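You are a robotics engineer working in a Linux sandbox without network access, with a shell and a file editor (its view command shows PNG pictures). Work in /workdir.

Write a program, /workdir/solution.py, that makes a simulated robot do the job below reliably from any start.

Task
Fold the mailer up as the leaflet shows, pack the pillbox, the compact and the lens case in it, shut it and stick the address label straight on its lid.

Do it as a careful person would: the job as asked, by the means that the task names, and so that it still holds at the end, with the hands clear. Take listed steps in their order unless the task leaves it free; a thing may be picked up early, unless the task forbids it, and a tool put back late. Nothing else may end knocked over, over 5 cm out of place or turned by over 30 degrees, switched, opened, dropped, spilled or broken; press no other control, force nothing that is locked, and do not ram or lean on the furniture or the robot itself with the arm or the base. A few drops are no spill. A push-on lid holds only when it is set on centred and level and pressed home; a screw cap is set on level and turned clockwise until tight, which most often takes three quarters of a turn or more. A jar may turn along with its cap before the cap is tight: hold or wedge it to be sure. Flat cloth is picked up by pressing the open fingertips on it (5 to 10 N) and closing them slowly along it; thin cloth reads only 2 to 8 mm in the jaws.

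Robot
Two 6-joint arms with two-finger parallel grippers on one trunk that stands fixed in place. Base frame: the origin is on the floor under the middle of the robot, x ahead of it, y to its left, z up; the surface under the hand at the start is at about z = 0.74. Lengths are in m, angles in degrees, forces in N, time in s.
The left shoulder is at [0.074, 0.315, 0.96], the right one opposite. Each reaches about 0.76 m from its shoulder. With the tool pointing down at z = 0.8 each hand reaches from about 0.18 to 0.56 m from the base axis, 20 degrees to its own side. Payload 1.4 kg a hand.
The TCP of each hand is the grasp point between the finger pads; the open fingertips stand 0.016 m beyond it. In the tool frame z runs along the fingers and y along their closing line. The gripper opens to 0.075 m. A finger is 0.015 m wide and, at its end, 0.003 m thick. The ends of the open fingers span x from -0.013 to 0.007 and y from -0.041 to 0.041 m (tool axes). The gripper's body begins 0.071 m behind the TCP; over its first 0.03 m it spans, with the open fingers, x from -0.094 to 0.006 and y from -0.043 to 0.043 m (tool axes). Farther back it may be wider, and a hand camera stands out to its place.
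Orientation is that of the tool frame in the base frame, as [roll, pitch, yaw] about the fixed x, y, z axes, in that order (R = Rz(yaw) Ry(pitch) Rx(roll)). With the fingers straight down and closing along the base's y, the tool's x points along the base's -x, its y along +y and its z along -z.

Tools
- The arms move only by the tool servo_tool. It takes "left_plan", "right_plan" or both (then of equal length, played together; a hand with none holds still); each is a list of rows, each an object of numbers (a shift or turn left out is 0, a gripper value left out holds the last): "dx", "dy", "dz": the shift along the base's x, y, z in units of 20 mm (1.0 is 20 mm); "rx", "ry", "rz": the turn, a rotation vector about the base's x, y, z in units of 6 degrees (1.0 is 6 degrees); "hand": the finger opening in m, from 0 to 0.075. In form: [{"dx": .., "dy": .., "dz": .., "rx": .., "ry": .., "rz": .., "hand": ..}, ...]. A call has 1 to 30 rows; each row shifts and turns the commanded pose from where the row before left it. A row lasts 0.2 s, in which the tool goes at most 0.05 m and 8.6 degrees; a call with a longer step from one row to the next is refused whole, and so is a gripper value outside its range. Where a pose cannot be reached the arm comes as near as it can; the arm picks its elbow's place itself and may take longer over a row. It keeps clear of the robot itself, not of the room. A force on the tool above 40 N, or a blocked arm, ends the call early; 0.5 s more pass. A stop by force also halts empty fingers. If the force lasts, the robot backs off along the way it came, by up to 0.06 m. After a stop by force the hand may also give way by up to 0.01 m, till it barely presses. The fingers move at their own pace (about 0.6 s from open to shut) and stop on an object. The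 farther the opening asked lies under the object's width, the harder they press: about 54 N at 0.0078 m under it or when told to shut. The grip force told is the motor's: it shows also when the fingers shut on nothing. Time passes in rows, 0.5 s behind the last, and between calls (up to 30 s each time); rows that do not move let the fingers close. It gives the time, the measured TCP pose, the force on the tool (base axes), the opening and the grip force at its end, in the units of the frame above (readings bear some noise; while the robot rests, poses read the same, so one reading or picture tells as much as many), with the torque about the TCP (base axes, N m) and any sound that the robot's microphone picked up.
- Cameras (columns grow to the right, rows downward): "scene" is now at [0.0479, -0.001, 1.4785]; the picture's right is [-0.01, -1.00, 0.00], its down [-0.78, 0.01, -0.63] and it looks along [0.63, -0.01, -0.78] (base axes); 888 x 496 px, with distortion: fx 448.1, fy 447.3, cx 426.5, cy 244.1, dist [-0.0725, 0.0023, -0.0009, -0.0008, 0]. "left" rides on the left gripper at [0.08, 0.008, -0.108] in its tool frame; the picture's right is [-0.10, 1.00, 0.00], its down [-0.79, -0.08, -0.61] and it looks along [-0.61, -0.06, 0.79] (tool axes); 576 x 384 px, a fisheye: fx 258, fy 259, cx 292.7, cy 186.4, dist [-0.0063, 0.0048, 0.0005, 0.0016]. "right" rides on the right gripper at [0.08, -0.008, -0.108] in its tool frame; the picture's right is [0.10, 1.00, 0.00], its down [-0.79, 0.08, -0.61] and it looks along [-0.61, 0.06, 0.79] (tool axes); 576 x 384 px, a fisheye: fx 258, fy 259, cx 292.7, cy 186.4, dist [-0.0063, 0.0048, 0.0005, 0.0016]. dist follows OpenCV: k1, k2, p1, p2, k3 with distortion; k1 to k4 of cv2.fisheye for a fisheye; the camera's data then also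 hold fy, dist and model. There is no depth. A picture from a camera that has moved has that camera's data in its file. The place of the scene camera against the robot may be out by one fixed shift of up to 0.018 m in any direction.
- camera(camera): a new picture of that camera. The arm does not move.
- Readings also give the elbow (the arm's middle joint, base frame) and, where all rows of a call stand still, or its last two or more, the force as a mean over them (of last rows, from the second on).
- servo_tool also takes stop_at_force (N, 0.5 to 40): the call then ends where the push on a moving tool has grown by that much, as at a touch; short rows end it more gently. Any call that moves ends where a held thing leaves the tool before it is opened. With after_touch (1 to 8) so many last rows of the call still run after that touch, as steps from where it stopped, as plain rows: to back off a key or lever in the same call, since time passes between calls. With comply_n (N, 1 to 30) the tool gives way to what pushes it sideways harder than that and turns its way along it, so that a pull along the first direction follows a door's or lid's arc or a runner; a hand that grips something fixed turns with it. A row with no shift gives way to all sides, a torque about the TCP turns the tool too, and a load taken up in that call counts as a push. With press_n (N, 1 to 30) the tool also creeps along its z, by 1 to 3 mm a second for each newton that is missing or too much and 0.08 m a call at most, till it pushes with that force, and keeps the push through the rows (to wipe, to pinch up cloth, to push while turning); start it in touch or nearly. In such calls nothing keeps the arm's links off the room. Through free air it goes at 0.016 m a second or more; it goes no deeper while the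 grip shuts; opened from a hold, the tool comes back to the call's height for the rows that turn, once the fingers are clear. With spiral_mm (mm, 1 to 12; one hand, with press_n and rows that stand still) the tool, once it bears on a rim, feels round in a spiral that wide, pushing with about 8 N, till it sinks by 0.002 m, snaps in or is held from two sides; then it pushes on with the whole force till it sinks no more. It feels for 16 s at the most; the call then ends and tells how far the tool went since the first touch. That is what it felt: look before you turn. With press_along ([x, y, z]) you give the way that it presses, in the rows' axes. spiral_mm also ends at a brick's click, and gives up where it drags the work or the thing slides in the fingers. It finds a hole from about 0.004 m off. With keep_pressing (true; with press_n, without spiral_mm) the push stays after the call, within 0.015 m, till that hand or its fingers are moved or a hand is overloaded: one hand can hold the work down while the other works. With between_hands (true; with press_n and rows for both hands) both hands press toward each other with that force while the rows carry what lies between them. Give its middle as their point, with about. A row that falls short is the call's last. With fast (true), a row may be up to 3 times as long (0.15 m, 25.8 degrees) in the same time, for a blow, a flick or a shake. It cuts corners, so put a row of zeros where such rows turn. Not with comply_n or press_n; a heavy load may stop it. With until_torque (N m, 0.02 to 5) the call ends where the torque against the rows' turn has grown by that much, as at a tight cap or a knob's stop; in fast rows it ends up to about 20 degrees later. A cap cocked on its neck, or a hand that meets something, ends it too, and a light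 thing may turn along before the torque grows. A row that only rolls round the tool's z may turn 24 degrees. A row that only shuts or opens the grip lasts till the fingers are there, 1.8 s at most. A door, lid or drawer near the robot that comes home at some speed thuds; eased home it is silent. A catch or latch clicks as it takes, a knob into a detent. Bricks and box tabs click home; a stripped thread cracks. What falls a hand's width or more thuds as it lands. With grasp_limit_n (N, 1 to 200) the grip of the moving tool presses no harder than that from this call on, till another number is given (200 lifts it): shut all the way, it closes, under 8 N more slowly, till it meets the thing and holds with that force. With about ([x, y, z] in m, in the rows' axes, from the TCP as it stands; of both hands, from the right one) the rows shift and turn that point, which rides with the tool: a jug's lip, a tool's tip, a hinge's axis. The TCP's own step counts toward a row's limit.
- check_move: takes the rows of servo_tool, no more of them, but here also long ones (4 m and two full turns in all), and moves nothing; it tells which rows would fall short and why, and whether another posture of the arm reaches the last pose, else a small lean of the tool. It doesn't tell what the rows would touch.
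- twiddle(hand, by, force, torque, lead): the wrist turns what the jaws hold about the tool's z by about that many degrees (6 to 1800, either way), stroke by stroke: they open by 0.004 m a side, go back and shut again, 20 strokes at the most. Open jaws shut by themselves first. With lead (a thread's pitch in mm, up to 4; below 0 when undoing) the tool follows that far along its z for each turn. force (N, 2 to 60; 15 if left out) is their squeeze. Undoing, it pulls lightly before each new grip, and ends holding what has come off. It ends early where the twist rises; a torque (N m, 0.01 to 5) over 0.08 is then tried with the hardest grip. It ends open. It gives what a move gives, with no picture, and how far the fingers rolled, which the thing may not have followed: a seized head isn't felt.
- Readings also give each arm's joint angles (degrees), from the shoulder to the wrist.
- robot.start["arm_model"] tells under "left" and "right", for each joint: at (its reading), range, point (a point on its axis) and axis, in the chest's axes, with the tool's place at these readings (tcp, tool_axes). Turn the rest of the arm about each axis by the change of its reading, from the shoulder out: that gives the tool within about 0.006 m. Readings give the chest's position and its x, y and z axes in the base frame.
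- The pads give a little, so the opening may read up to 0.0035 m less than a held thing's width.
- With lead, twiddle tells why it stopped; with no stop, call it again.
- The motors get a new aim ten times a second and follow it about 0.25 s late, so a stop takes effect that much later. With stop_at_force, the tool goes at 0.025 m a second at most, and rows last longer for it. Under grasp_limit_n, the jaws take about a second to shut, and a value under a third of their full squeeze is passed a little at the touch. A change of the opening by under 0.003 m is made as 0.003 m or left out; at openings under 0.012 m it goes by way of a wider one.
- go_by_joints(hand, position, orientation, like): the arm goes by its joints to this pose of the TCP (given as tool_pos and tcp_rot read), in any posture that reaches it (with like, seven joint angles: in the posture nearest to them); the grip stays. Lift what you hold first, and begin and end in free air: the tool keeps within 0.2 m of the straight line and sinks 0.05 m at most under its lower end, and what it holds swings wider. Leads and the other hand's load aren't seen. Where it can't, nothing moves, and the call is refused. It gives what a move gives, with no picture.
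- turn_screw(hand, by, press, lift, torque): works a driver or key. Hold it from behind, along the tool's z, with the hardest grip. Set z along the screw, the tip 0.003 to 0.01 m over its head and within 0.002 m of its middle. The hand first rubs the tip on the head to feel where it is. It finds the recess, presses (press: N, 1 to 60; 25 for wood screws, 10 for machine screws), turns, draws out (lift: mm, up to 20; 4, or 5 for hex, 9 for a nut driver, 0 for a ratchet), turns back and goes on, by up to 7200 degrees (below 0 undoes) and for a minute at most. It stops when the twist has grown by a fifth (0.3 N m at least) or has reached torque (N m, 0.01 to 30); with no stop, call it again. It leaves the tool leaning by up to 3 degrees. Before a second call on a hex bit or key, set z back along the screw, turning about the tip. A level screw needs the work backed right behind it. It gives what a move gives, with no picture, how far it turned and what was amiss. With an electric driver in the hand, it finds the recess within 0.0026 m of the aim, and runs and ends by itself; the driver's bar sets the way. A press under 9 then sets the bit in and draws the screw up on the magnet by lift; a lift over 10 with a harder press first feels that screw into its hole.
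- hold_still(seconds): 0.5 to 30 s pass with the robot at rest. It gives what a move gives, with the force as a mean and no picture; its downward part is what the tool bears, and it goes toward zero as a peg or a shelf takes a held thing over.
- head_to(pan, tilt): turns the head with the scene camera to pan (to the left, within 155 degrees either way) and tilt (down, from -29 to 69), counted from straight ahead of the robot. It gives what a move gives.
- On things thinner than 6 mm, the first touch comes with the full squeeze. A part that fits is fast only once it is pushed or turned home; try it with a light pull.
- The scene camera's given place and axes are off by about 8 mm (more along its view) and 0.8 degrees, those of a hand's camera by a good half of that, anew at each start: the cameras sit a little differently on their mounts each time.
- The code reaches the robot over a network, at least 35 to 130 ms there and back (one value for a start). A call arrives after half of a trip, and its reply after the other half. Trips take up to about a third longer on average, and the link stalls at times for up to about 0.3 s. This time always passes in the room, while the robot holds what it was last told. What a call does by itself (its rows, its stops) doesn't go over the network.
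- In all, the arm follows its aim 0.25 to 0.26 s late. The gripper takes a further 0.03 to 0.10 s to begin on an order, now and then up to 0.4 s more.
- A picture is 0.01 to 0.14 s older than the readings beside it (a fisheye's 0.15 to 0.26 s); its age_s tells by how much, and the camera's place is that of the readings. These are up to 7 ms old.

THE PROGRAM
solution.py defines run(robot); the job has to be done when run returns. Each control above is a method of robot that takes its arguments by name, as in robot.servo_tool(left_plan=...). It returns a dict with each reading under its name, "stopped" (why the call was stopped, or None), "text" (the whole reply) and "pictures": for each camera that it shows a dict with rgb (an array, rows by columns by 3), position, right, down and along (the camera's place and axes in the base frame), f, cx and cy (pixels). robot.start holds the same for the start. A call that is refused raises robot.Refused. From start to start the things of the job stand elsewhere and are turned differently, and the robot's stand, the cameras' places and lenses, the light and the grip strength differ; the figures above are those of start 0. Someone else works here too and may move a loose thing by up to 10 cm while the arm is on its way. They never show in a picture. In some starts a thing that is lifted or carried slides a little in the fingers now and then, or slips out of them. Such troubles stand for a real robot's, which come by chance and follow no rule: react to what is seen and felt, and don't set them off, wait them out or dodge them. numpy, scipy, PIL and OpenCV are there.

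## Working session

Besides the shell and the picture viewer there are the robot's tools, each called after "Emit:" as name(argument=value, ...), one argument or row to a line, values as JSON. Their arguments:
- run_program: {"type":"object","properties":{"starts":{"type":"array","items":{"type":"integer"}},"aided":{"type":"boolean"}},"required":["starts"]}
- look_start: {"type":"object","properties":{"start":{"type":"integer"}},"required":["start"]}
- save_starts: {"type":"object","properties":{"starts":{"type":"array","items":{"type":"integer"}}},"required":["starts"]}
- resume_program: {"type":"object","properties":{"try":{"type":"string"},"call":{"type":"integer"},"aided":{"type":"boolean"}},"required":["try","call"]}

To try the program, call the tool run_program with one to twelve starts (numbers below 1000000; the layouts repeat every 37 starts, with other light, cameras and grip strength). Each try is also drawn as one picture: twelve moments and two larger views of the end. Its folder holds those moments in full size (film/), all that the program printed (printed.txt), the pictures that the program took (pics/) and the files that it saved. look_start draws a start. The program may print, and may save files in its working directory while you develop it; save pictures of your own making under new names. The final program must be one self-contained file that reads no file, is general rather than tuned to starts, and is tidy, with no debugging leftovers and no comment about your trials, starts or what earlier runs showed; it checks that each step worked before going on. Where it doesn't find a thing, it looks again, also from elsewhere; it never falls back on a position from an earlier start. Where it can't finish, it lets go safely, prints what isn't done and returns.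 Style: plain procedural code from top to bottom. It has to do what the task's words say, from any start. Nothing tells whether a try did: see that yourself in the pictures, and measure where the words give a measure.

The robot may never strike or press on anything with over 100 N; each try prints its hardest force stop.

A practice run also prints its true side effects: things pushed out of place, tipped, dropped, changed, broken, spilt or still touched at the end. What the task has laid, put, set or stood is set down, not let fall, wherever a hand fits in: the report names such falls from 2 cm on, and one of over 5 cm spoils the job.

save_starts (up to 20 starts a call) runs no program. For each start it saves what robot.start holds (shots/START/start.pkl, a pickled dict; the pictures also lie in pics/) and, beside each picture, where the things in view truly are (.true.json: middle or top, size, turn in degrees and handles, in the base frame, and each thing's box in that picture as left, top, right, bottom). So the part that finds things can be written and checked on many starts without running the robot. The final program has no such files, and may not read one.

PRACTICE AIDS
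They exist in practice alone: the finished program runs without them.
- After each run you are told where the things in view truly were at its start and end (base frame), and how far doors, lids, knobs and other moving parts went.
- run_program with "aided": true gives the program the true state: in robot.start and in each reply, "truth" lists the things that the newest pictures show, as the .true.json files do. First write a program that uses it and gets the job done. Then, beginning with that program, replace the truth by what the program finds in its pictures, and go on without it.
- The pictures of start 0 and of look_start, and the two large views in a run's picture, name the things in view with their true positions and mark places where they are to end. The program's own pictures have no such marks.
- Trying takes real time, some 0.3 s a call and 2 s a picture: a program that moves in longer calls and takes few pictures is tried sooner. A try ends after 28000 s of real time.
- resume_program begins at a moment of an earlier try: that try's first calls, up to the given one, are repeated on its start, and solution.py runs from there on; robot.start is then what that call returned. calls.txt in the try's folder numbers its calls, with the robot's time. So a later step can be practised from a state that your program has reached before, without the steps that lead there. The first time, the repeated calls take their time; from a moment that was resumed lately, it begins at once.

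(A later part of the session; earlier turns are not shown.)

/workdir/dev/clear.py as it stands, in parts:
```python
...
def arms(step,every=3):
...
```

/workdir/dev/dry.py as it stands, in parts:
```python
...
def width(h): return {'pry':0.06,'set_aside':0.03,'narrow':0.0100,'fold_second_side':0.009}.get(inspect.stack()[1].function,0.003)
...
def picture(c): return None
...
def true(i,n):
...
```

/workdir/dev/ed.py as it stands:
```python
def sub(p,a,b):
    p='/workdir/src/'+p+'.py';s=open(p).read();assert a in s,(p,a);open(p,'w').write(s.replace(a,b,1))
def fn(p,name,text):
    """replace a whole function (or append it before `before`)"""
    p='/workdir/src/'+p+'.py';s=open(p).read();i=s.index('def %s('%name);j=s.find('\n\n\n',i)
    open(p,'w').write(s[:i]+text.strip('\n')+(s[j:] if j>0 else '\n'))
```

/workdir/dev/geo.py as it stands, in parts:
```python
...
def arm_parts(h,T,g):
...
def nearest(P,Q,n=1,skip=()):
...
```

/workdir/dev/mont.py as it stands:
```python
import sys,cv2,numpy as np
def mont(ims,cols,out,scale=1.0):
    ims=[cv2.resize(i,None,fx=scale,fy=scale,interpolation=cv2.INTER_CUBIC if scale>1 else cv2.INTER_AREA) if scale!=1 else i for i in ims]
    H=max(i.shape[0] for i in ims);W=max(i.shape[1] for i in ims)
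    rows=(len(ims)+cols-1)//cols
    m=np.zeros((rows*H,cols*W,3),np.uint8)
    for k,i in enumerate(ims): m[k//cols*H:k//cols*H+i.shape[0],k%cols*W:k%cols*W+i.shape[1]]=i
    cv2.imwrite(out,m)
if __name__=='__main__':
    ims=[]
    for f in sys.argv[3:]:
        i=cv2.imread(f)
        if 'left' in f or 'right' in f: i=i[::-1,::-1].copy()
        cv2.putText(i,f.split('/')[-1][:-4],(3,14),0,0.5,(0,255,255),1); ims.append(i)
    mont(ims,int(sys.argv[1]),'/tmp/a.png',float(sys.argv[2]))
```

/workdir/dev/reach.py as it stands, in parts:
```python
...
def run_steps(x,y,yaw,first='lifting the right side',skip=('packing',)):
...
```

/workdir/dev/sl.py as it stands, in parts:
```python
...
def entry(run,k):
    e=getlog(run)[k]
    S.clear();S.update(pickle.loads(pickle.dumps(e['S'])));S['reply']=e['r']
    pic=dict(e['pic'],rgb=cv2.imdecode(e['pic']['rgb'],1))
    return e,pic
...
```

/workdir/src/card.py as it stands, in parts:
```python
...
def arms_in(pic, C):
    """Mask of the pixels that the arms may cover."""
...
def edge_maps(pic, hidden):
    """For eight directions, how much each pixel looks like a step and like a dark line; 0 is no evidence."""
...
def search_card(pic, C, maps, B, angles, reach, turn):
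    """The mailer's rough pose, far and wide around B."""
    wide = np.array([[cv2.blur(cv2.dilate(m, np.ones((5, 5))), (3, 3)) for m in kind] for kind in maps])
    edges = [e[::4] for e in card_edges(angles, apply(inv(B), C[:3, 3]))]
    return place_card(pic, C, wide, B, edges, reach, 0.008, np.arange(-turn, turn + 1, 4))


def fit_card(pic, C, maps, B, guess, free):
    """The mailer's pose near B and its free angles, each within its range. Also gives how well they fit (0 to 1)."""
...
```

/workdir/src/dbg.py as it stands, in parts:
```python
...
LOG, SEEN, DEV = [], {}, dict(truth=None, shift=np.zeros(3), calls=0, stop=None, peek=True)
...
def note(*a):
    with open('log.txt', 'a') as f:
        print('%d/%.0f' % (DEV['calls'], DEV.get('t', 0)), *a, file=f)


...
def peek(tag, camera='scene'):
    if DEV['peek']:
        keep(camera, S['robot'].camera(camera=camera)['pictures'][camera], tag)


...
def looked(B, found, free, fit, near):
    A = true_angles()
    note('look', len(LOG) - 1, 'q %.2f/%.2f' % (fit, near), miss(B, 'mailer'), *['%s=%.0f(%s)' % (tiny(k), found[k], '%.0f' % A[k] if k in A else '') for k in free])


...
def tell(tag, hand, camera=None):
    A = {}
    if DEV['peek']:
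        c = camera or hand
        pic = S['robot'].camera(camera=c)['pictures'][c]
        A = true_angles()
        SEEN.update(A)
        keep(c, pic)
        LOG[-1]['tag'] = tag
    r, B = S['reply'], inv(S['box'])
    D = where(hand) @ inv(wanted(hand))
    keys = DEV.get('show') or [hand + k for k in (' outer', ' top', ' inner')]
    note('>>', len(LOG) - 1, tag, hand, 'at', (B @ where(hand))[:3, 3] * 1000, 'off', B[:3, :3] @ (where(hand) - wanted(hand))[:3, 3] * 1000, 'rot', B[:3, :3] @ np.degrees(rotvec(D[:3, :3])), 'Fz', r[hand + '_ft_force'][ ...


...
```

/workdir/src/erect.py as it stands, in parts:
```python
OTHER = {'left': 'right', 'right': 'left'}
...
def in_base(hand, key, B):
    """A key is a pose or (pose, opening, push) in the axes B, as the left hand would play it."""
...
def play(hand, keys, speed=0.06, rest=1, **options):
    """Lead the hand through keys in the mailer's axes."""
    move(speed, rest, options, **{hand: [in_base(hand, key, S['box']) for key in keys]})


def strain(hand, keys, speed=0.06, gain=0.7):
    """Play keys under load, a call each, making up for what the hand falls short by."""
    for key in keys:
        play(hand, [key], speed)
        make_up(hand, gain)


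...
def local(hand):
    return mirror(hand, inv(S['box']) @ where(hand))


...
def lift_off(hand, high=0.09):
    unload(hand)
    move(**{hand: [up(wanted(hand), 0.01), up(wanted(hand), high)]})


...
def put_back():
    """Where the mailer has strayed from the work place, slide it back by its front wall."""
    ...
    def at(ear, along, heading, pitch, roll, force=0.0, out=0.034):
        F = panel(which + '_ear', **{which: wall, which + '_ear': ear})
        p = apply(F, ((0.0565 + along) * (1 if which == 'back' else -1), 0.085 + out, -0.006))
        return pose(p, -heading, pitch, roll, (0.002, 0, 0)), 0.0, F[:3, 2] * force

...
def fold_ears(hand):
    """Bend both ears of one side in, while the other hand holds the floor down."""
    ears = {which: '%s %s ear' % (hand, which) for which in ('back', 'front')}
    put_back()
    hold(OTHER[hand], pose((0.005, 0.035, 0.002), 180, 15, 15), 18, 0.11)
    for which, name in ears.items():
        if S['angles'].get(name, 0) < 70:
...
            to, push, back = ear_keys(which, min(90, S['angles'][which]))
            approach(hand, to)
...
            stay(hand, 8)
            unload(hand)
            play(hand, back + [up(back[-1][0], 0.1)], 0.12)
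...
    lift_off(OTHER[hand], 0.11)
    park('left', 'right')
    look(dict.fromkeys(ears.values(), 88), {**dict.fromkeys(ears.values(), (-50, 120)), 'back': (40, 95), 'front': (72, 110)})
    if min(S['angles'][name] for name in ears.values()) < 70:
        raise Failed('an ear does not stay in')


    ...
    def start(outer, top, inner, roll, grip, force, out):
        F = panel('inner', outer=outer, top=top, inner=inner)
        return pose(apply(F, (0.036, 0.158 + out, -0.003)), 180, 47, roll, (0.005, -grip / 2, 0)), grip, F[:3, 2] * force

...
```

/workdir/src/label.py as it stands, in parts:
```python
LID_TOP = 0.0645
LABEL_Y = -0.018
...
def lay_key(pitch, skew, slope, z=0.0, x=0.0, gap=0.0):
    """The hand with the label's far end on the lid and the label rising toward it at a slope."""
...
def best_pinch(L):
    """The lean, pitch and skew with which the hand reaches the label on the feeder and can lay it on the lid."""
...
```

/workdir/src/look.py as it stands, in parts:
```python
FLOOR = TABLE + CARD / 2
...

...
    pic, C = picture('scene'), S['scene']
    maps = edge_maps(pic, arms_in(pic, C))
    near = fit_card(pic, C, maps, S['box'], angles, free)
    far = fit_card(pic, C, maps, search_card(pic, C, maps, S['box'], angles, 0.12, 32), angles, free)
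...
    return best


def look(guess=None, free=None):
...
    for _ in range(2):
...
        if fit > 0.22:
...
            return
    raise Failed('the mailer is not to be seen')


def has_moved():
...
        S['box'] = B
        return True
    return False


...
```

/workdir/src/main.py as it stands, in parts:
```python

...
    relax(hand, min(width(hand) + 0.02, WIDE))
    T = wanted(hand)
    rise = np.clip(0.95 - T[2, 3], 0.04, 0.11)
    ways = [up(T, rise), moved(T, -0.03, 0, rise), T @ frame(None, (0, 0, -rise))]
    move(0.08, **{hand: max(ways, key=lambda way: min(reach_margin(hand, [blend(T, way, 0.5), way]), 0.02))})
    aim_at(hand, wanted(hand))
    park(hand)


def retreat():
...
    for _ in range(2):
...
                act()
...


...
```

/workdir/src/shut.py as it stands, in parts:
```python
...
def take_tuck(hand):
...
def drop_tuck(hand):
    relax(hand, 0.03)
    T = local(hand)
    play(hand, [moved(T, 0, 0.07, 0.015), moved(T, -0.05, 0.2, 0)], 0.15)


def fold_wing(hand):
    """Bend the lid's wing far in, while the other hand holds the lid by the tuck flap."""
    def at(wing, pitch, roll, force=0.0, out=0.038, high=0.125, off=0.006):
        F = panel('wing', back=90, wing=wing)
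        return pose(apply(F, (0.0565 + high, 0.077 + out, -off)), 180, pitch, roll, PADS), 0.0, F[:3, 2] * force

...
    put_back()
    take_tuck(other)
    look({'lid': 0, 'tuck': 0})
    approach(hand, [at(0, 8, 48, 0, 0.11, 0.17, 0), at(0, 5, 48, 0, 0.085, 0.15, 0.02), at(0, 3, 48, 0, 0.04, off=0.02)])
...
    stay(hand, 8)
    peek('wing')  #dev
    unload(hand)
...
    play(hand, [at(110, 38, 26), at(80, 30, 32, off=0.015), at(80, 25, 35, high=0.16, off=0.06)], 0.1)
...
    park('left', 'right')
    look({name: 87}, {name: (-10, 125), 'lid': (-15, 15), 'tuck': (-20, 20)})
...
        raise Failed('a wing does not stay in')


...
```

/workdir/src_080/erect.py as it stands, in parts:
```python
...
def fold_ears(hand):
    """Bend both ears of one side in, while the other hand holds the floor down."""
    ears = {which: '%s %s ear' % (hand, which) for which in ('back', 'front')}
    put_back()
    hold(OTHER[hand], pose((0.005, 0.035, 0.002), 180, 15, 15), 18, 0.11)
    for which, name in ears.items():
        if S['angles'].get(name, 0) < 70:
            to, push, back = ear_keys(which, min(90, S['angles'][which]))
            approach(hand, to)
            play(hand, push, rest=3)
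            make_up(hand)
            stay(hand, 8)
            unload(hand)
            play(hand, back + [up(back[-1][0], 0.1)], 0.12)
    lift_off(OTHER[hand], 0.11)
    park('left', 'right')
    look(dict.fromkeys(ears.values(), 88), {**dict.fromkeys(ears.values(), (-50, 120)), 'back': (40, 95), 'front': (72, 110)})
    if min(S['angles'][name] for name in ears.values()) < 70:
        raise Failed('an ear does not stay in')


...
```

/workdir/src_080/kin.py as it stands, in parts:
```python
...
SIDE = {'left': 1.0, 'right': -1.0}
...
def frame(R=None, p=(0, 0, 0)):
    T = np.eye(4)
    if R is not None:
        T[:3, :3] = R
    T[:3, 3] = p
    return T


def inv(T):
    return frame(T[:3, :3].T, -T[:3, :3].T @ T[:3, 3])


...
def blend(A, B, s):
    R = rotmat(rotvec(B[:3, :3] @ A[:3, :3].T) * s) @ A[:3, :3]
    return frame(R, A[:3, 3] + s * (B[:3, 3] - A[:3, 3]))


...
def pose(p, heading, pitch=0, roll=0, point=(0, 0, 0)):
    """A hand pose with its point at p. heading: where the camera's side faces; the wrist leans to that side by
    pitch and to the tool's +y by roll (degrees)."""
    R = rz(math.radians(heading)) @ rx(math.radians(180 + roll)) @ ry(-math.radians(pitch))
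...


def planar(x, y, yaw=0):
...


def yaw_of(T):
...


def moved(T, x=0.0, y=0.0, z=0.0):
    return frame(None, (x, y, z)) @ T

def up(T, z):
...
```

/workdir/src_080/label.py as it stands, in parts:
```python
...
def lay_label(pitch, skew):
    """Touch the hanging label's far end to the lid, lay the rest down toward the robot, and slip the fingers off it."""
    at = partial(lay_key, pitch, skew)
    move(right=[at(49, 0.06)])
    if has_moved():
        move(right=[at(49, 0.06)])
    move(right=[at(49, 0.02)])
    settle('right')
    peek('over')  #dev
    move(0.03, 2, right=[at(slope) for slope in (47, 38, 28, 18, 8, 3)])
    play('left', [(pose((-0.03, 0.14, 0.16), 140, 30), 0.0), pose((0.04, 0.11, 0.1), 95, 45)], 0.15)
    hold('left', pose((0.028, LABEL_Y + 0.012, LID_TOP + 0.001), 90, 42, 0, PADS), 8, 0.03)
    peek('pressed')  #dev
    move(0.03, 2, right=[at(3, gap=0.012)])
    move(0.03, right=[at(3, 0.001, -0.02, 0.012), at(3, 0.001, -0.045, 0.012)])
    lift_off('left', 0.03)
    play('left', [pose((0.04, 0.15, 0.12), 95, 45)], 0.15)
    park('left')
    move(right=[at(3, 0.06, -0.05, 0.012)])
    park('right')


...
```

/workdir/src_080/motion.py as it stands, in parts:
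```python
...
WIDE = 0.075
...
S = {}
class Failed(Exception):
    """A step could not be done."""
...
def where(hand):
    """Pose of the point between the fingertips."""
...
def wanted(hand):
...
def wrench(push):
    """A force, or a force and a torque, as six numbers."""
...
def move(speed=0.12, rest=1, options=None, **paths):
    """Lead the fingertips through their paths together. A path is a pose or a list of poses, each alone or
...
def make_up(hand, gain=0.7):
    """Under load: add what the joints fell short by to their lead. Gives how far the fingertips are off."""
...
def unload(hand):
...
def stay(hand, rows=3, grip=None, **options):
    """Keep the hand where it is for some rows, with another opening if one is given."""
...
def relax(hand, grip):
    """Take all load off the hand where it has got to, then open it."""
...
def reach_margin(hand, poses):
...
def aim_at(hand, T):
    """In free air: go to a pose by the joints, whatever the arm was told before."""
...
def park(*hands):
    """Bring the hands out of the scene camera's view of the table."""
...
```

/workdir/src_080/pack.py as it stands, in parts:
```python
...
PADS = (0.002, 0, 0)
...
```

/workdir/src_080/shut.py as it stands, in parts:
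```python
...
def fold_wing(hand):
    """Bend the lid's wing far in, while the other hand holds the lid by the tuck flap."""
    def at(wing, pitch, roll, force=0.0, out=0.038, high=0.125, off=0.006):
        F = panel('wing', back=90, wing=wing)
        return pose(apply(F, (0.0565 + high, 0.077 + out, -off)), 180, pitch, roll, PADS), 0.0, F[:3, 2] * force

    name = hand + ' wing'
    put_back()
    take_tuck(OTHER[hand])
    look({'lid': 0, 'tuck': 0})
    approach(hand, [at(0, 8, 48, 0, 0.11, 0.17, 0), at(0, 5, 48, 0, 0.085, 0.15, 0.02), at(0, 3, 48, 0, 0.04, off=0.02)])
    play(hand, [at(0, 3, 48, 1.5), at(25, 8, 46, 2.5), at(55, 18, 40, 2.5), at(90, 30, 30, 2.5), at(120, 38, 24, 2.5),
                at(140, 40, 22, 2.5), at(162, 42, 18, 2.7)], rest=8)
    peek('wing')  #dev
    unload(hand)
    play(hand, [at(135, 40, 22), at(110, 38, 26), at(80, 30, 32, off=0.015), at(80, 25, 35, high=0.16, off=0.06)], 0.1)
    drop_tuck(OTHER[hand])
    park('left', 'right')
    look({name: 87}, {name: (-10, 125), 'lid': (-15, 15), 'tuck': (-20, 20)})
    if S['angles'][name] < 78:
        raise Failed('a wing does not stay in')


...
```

View /tmp/a.png

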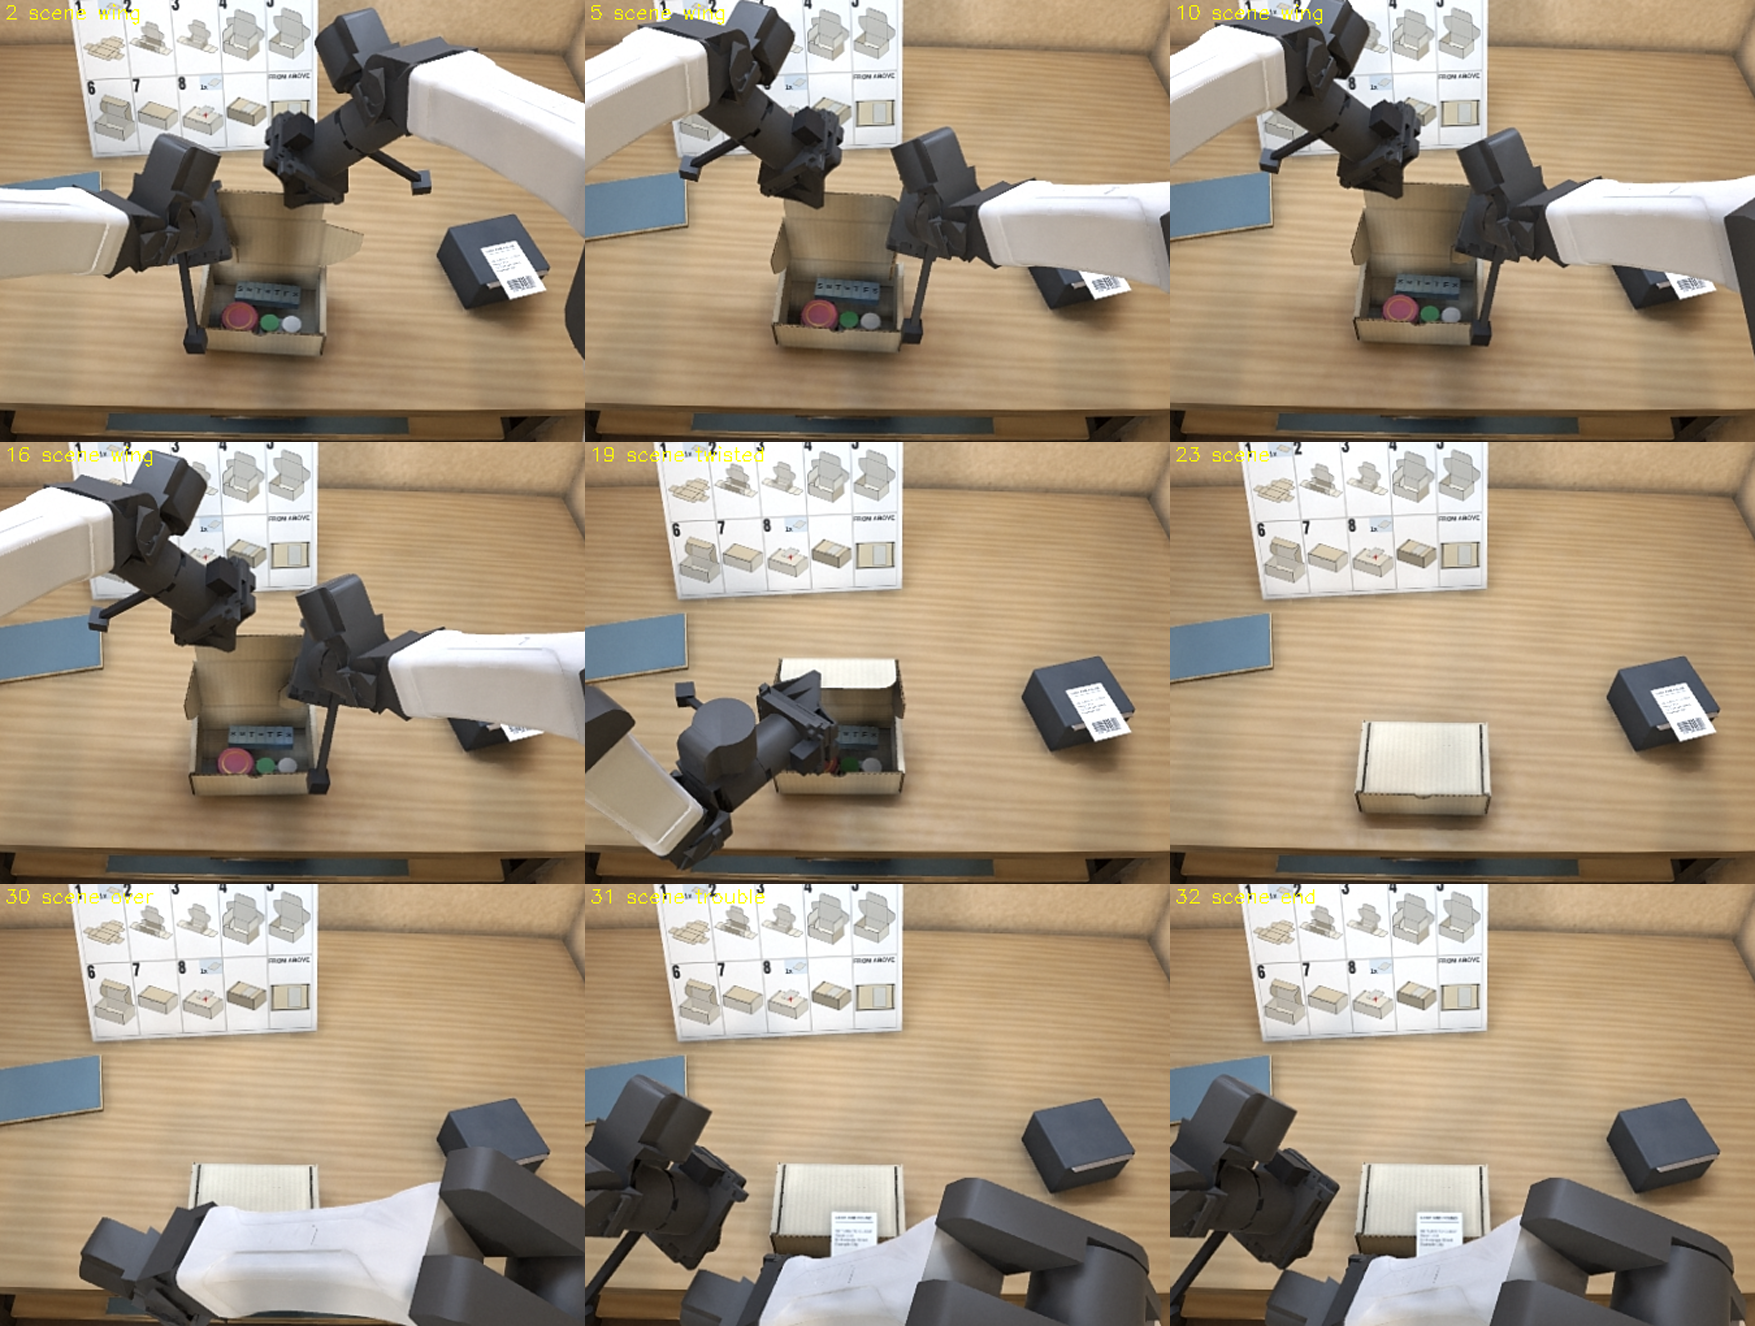

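```bash
cd /workdir && python3 - <<'EOF'
exec(open('/workdir/dev/ed.py').read())
fn('look','look','''def sight(angles, free):
    """The mailer's pose, its angles and how well they fit, from a new scene picture."""
    pic, C = picture('scene'), S['scene']
    maps = edge_maps(pic, arms_in(pic, C))
    near = fit_card(pic, C, maps, S['box'], angles, free)
    far = fit_card(pic, C, maps, search_card(pic, C, maps, S['box'], angles, 0.12, 32), angles, free)
    best = far if far[2] > max(near[2] + 0.06, 0.32) else near
    looked(*best[:2], free, best[2], near[2])  #dev
    return best


def look(guess=None, free=None):
    """Update the mailer's pose, and those of its angles that are free within a range."""
    for _ in range(2):
        B, angles, fit = sight({**S['angles'], **(guess or {})}, free or {})
        if fit > 0.22:
            S.update(box=B, angles=angles)
            return
    raise Failed('the mailer is not to be seen')
''')
fn('look','has_moved','''def has_moved():
    """Whether the mailer is plainly seen to lie elsewhere than it did; the arms may hide much of it."""
    B, _, fit = sight(S['angles'], {})
    off = inv(S['box']) @ B
    if fit > 0.32 and (np.linalg.norm(off[:2, 3]) > 0.006 or abs(yaw_of(off)) > 2.5):
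        S['box'] = B
        return True
    return False
''')
sub('label','''    move(right=[at(49, 0.06)])
    if has_moved():
        move(right=[at(49, 0.06)])
    move(right=[at(49, 0.02)])
''','''    has_moved()
    move(right=[at(49, 0.06), at(49, 0.02)])
''')
sub('shut','''    play(hand, [at(0, 3, 48, 1.5), at(25, 8, 46, 2.5), at(55, 18, 40, 2.5), at(90, 30, 30, 2.5), at(120, 38, 24, 2.5),
                at(140, 40, 22, 2.5), at(162, 42, 18, 2.7)], rest=8)
    peek('wing')  #dev
    unload(hand)
''','''    for row in ((0, 3, 48, 1.5), (25, 8, 46, 2.5), (55, 18, 40, 3), (90, 30, 30, 3), (120, 38, 24, 3), (142, 40, 22, 3), (165, 42, 18, 3.2)):
        key = at(*row)
        brace = None, None, key[2] * (-0.45, 0.8, 0) + (0, 0, -12)
        move(0.06, **{hand: in_base(hand, key, S['box']), other: in_base(other, brace, S['box'])})
        off = make_up(hand, 0.6)
        note('wing', row[0], (local(hand) - key[0])[:3, 3] * 1000)  #dev
    stay(hand, 8)
    peek('wing')  #dev
    unload(hand)
    S[other]['push'] = wrench((0, 0, -10))
''')
sub('shut',"""    name = hand + ' wing'
    put_back()
    take_tuck(OTHER[hand])
""","""    name, other = hand + ' wing', OTHER[hand]
    put_back()
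    take_tuck(other)
""")
sub('shut',"""    drop_tuck(OTHER[hand])
""","""    drop_tuck(other)
""")
sub('shut',"        off = make_up(hand, 0.6)","        make_up(hand, 0.6)")
sub('shut',"""    unload(hand)
    S[other]['push'] = wrench((0, 0, -10))
    play(hand, [at(135, 40, 22), at(110,""","""    unload(hand)
    move(0.1, 0, **{hand: in_base(hand, at(135, 40, 22), S['box']), other: (None, None, (0, 0, -10))})
    play(hand, [at(110,""")
sub('shut',"if S['angles'][name] < 78:","if S['angles'][name] < 76:")
fn('main','retreat','''def back_off(hand):
    relax(hand, min(width(hand) + 0.02, WIDE))
    T = wanted(hand)
    rise = np.clip(0.95 - T[2, 3], 0.04, 0.11)
    ways = [up(T, rise), moved(T, -0.03, 0, rise), T @ frame(None, (0, 0, -rise))]
    move(0.08, **{hand: max(ways, key=lambda way: min(reach_margin(hand, [blend(T, way, 0.5), way]), 0.02))})
    aim_at(hand, wanted(hand))
    park(hand)


def retreat():
    """Let go safely of whatever is held, and bring both hands back, the higher one first."""
    hands = sorted(SIDE, key=lambda hand: -where(hand)[2, 3])
    moves = [set_aside] * (S.get('load') is not None) + [partial(back_off, hand) for hand in hands]
    for _ in range(2):
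        for act in moves[:]:
            with contextlib.suppress(Failed, S['robot'].Refused):
                act()
                moves.remove(act)
''')
sub('erect','''            play(hand, push, rest=3)
            make_up(hand)
            stay(hand, 8)
''','''            for key in push:
                strain(hand, [key], gain=0.6)
                tell('ear', hand, 'scene')  #dev
            stay(hand, 8)
''')
sub('erect',"""        if S['angles'].get(name, 0) < 70:
            to,""","""        if S['angles'].get(name, 0) < 70:
            DEV['show'] = [name, which, hand + ' outer']  #dev
            to,""")
sub('erect',"""    lift_off(OTHER[hand], 0.11)
""","""    DEV['show'] = None  #dev
    lift_off(OTHER[hand], 0.11)
""")
sub('dbg',"'rot', B","'off', B[:3, :3] @ (where(hand) - wanted(hand))[:3, 3] * 1000, 'rot', B")
EOF
head -12 src/kin.py; cat dev/clear.py
```

```text
import itertools
import math
import re
from functools import partial
import numpy as np
import cv2
from scipy.optimize import least_squares
from scipy.spatial import cKDTree
from scipy.spatial.transform import Rotation as Rot

TABLE = 0.74
SIDE = {'left': 1.0, 'right': -1.0}
# clearances along a dry run
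import sys;sys.argv=sys.argv[:1]+['-']+sys.argv[1:]
exec(open('/workdir/dev/reach.py').read())
g=open('/workdir/dev/geo.py').read()
from scipy.spatial import ConvexHull
exec(g[g.index('def boxv'):g.index('def draw')])
def check(step,panels,every=2,lim=6,angles={}):
    for k,(name,hands,moving,B,A) in enumerate(ROWS):
        if name!=step or k%every: continue
        P={h:arm_parts(h,to_tip(fk(h,hands[h][0])),hands[h][1])[0] for h in SIDE}
        C={n:v for n,v in card_parts(B,{**A,**angles}).items() if any(n.endswith(p) for p in panels)}
        for h in moving:
            a=nearest(P[h],C);b=nearest(P[h],P[OTHER[h]])
            if a[0][0]<lim or b[0][0]<3*lim: print(k,h,mirror(h,inv(B)@to_tip(fk(h,hands[h][0])))[:3,3]*1000,a,b)
def arms(step,every=3):
    best=(999,)
    for k,(name,hands,moving,B,A) in enumerate(ROWS):
        if name!=step or k%every: continue
        if np.linalg.norm(fk('left',hands['left'][0])[:3,3]-fk('right',hands['right'][0])[:3,3])>0.35: continue
        P={h:arm_parts(h,to_tip(fk(h,hands[h][0])),hands[h][1])[0] for h in SIDE}
        b=nearest(P['left'],P['right'])[0]
        if b[0]<best[0]: best=(*b,moving,mirror(moving[0],inv(B)@to_tip(fk(moving[0],hands[moving[0]][0])))[:3,3]*1000)
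    return best
```

```bash
cd /workdir && sed -i '1i import contextlib' src/kin.py && cat dev/reach.py | head -40; cat > /tmp/t.py <<'EOF'
exec(open('/workdir/dev/sl.py').read())
e,pic=entry('082',30);print(S['box'][:3,3],yaw_of(S['box']))
EOF
python3 /tmp/t.py
```

```text
__name__='x'
exec(open('/workdir/dev/dry.py').read())
def run_steps(x,y,yaw,first='lifting the right side',skip=('packing',)):
    start(0);ROWS.clear()
    S.update(box=up(planar(x,y,yaw),FLOOR),angles={'back':62,'front':90},place=(x,y))
    for n in ('board','label',*PACKING): WORLD[n]=true(0,n)
    park('left','right');on=False;fail={}
    for name,step,_ in job():
        on|=name==first
        if not on or name.startswith(skip): continue
        STEP[0]=name
        try: step()
        except Failed as e:
            fail[name]=-1
            if 'ears' in name: S['angles'].update({name.split()[2]+' '+w+' ear':88 for w in ('back','front')})
            for h in SIDE: S[h]['want']=tip_ik(h,pose((0.3,0.4*SIDE[h],1.03),180,25))[0]
    return {**margins(),**fail}
if len(sys.argv)>1 and sys.argv[1]=='map':
  for x in (0.37,0.39,0.41,0.43,0.45,0.47):
    W={}
    for y in (-0.07,0,0.07):
        for yaw in (-6,6):
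            for k,v in run_steps(x,y,yaw).items(): W[k]=min(W.get(k,9),v)
    if x==0.37: print([k for k in W])
    print(x,['%.2f'%v for v in W.values()])
def detail(x,y,yaw,first='lifting the right side',skip=('packing',)):
    """worst row per step, without failing"""
    global tip_ik
    real=tip_ik
    tip_ik=lambda h,T:(real(h,T)[0],max(real(h,T)[1],0) if inspect.stack()[1].function=='move' else real(h,T)[1])
    run_steps(x,y,yaw,first,skip);tip_ik=real
    W={}
    for name,hands,moving,B,A in ROWS:
        for h in moving:
            q=hands[h][0];m=np.r_[np.minimum(q-Q_LOW,Q_HIGH-q),q[2]-0.44]
            if m.min()<W.get(name,(9,))[0]:
                T=mirror(h,inv(B)@to_tip(fk(h,q)))
                W[name]=(m.min(),h,int(m.argmin())+1,np.degrees(q),T[:3,3]*1000,(x,y,yaw))
    return W
if len(sys.argv)>1 and sys.argv[1]=='detail':
[0.3 0.  0.7] 0.9499999999999997
```

```bash
cd /workdir && cat > /tmp/t.py <<'EOF'
exec(open('/workdir/dev/clear.py').read())
for x in (0.33,0.37,0.39,0.41,0.43):
  for y in (-0.085,0.015,0.085):
    m=run_steps(x,y,0,'sticking the label on',())
    print(x,y,{k:round(float(v),2) for k,v in m.items()},arms('sticking the label on',4))
EOF
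time python3 /tmp/t.py
```

```text
0.33 -0.085 {'': 0.17, 'sticking the label on': 0.17} (16.0, 'rail', 'm5', ('left',), array([ -6.7, 130. , 140. ]))
0.33 0.015 {'sticking the label on': 0.17} (4.9, 'rail', 'm5', ('left',), array([-18.3, 135. , 150. ]))
0.33 0.085 {'sticking the label on': 0.17} (0.0, 'rail', 'm5', ('left',), array([-30., 140., 160.]))
0.37 -0.085 {'sticking the label on': 0.17} (16.1, 'rail', 'f-3', ('right',), array([-21.2,  18. ,  72.8]))
0.37 0.015 {'sticking the label on': 0.17} (7.2, 'rail', 'm5', ('left',), array([-18.3, 135. , 150. ]))
0.37 0.085 {'sticking the label on': 0.17} (0.0, 'rail', 'm5', ('left',), array([-30., 140., 160.]))
0.39 -0.085 {'sticking the label on': 0.17} (16.1, 'rail', 'f-3', ('right',), array([-21.2,  18. ,  72.8]))
0.39 0.015 {'sticking the label on': 0.17} (8.6, 'rail', 'm5', ('left',), array([-18.3, 135. , 150. ]))
0.39 0.085 {'sticking the label on': 0.17} (0.0, 'rail', 'm5', ('left',), array([-30., 140., 160.]))
0.41 -0.085 {'sticking the label on': 0.17} (16.1, 'rail', 'f-3', ('right',), array([-21.2,  18. ,  72.8]))
0.41 0.015 {'sticking the label on': 0.17} (10.0, 'rail', 'm5', ('left',), array([-18.3, 135. , 150. ]))
0.41 0.085 {'sticking the label on': 0.17} (1.9, 'rail', 'm5', ('left',), array([-30., 140., 160.]))
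0.43 -0.085 {'sticking the label on': 0.17} (16.1, 'rail', 'f-3', ('right',), array([-21.2,  18. ,  72.8]))
0.43 0.015 {'sticking the label on': 0.17} (11.2, 'rail', 'f-3', ('right',), array([-16.2,  18. ,  72.5]))
0.43 0.085 {'sticking the label on': 0.17} (3.7, 'rail', 'm5', ('left',), array([-30., 140., 160.]))
real	0m3.995s
user	0m4.109s
sys	0m0.060s
```

```bash
cd /workdir && cat > /tmp/t.py <<'EOF'
exec(open('/workdir/dev/clear.py').read())
start(0)
import itertools
def dist(TL,gl,TR,gr):
    return nearest(arm_parts('left',TL,gl)[0],arm_parts('right',TR,gr)[0])[0]
boxes=[(x,y,a) for x in (0.37,0.44) for y in (-0.085,0,0.085) for a in (-5,5)]
ways=[(-10,0),(-18,0),(0,0),(-10,-30),(-10,20),(-18,-40)]
for head,pitch,roll in itertools.product((75,90),(32,42),(0,-10,10,-20,20)):
    worst=(99,);rm=9
    for x,y,a in boxes:
        S['box']=up(planar(x,y,a),FLOOR)
        T=S['box']@pose((0.028,LABEL_Y+0.012,LID_TOP+0.001),head,pitch,roll,PADS)
        rm=min(rm,reach_margin('left',[T,up(T,0.03)]))
        if a>0: continue
        for w in ways[:4]:
            d=dist(T,0,*lay_key(*w,3,0.001,-0.005,0.012))
            worst=min(worst,(*d,x,y,w))
    print(head,pitch,roll,'reach %.2f'%rm,worst)
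for i in range(37):
    S['box']=up(planar(0.41,0),FLOOR);print(best_pinch(true(i,'label')),end=' ')
EOF
time python3 /tmp/t.py
```

```text
75 32 0 reach -0.45 (0.0, 'fore', 'fore', 0.44, -0.085, (-10, -30))
75 32 -10 reach 0.49 (0.0, 'fore', 'fore', 0.37, -0.085, (-10, -30))
75 32 10 reach -1.46 (0.0, 'fore', 'fore', 0.44, -0.085, (-10, -30))
75 32 -20 reach 0.52 (0.0, 'bar', 'rail', 0.37, -0.085, (-10, -30))
75 32 20 reach -2.50 (0.0, 'fore', 'fore', 0.37, -0.085, (-10, -30))
75 42 0 reach 0.04 (0.0, 'fore', 'j4', 0.44, -0.085, (-10, -30))
75 42 -10 reach 0.44 (0.0, 'f-4', 'f-3', 0.37, -0.085, (-10, -30))
75 42 10 reach -1.06 (0.0, 'fore', 'fore', 0.44, -0.085, (-10, -30))
75 42 -20 reach 0.43 (0.0, 'bar', 'rail', 0.37, -0.085, (-10, -30))
75 42 20 reach -2.05 (0.0, 'fore', 'fore', 0.37, -0.085, (-10, -30))
90 32 0 reach 0.25 (0.0, 'fore', 'fore', 0.44, -0.085, (-10, -30))
90 32 -10 reach 0.67 (0.0, 'bar', 'rail', 0.37, -0.085, (-10, -30))
90 32 10 reach -0.74 (0.0, 'fore', 'fore', 0.44, -0.085, (-10, -30))
90 32 -20 reach 0.77 (0.0, 'bar', 'rail', 0.37, -0.085, (-10, -30))
90 32 20 reach -1.62 (0.0, 'fore', 'fore', 0.44, -0.085, (-10, -30))
90 42 0 reach 0.58 (0.0, 'f-4', 'f-3', 0.37, -0.085, (-10, -30))
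90 42 -10 reach 0.80 (0.0, 'bar', 'rail', 0.37, -0.085, (-10, -30))
90 42 10 reach 0.07 (0.0, 'fore', 'fore', 0.44, -0.085, (-10, -30))
90 42 -20 reach 0.67 (0.0, 'bar', 'rail', 0.37, -0.085, (-10, -30))
90 42 20 reach -0.90 (0.0, 'fore', 'fore', 0.44, -0.085, (-10, -30))
(45, -10, 0) (45, -10, 0) (45, -10, 0) (45, -10, 0) (45, -10, 0) (45, -10, -10) (45, -10, 0) (45, -10, 0) (45, -10, 0) (45, -10, -10) (45, -10, 0) (45, -10, 0) (45, -10, 0) (45, -10, 0) (45, -10, 0) (45, -10, 0) (45, -10, 0) (45, -10, -10) (45, -10, 0) (45, 0, -40) (45, -10, 0) (31, -10, -10) (38, -18, 0) (24, -10, 0) (38, 0, -40) (45, -18, 0) (45, -10, 0) (45, -10, 0) (24, -18, -10) (45, -10, 0) (45, -10, 0) (45, -10, 0) (45, -10, 0) (45, -10, 0) (45, -10, 0) (45, -10, 0) (45, -10, 0) 
real	0m13.364s
user	0m13.471s
sys	0m0.051s
```

```bash
cd /workdir && cat > /tmp/t.py <<'EOF'
exec(open('/workdir/dev/clear.py').read())
start(0)
import itertools
def dist(TL,gl,TR,gr):
    return nearest(arm_parts('left',TL,gl)[0],arm_parts('right',TR,gr)[0])[0]
boxes=[(x,y,0) for x in (0.37,0.44) for y in (-0.085,0,0.085)]
for w in [(-10,0),(-18,-10),(0,-40)]:
  R_=[]
  for head,pitch,roll in itertools.product((70,90,105,120),(30,42,52),(-10,0,8,16)):
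    worst=(99,);rm=9
    Ts=[up(planar(x,y,a),FLOOR)@pose((0.033,LABEL_Y+0.008,LID_TOP+0.001),head,pitch,roll,PADS) for x,y,a in boxes]
    rm=reach_margin('left',Ts+[up(T,0.03) for T in Ts])
    if rm<0.06: continue
    for (x,y,a),T in zip(boxes,Ts):
        S['box']=up(planar(x,y,a),FLOOR)
        d=dist(T,0,*lay_key(*w,3,0.001,-0.005,0.012))
        worst=min(worst,(*d,x,y))
    R_.append((worst,head,pitch,roll,round(rm,2)))
  print(w)
  for r in sorted(R_,reverse=True)[:6]: print('  ',r)
EOF
time python3 /tmp/t.py
```

```text
(-10, 0)
   ((41.6, 'rail', 'rail', 0.37, -0.085), 70, 52, 0, 0.21)
   ((37.6, 'rail', 'f-3', 0.37, -0.085), 90, 52, 16, 0.44)
   ((30.4, 'rail', 'f-3', 0.37, -0.085), 90, 42, 8, 0.34)
   ((29.6, 'rail', 'f-3', 0.37, -0.085), 90, 52, 8, np.float64(0.63))
   ((27.3, 'rail', 'rail', 0.37, -0.085), 105, 30, 8, 0.06)
   ((27.2, 'rail', 'f-3', 0.37, -0.085), 105, 42, 16, 0.52)
(-18, -10)
   ((23.3, 'rail', 'f-3', 0.37, -0.085), 70, 52, 0, 0.21)
   ((14.9, 'rail', 'rail', 0.37, -0.085), 90, 52, 16, 0.44)
   ((12.6, 'rail', 'rail', 0.37, -0.085), 90, 42, 8, 0.34)
   ((10.4, 'rail', 'rail', 0.37, -0.085), 70, 30, -10, 0.39)
   ((10.0, 'rail', 'rail', 0.37, -0.085), 105, 42, 16, 0.52)
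   ((9.9, 'rail', 'rail', 0.37, -0.085), 70, 52, -10, np.float64(0.32))
(0, -40)
   ((0.0, 'rail', 'rail', 0.37, -0.085), 105, 30, 8, 0.06)
   ((0.0, 'rail', 'f-3', 0.37, -0.085), 105, 42, 16, 0.52)
   ((0.0, 'rail', 'f-3', 0.37, -0.085), 90, 52, 16, 0.44)
   ((0.0, 'rail', 'f-3', 0.37, -0.085), 90, 52, 8, np.float64(0.63))
   ((0.0, 'rail', 'f-3', 0.37, -0.085), 90, 42, 8, 0.34)
   ((0.0, 'rail', 'f-3', 0.37, -0.085), 90, 30, 0, 0.16)
real	0m18.733s
user	0m18.869s
sys	0m0.031s
```

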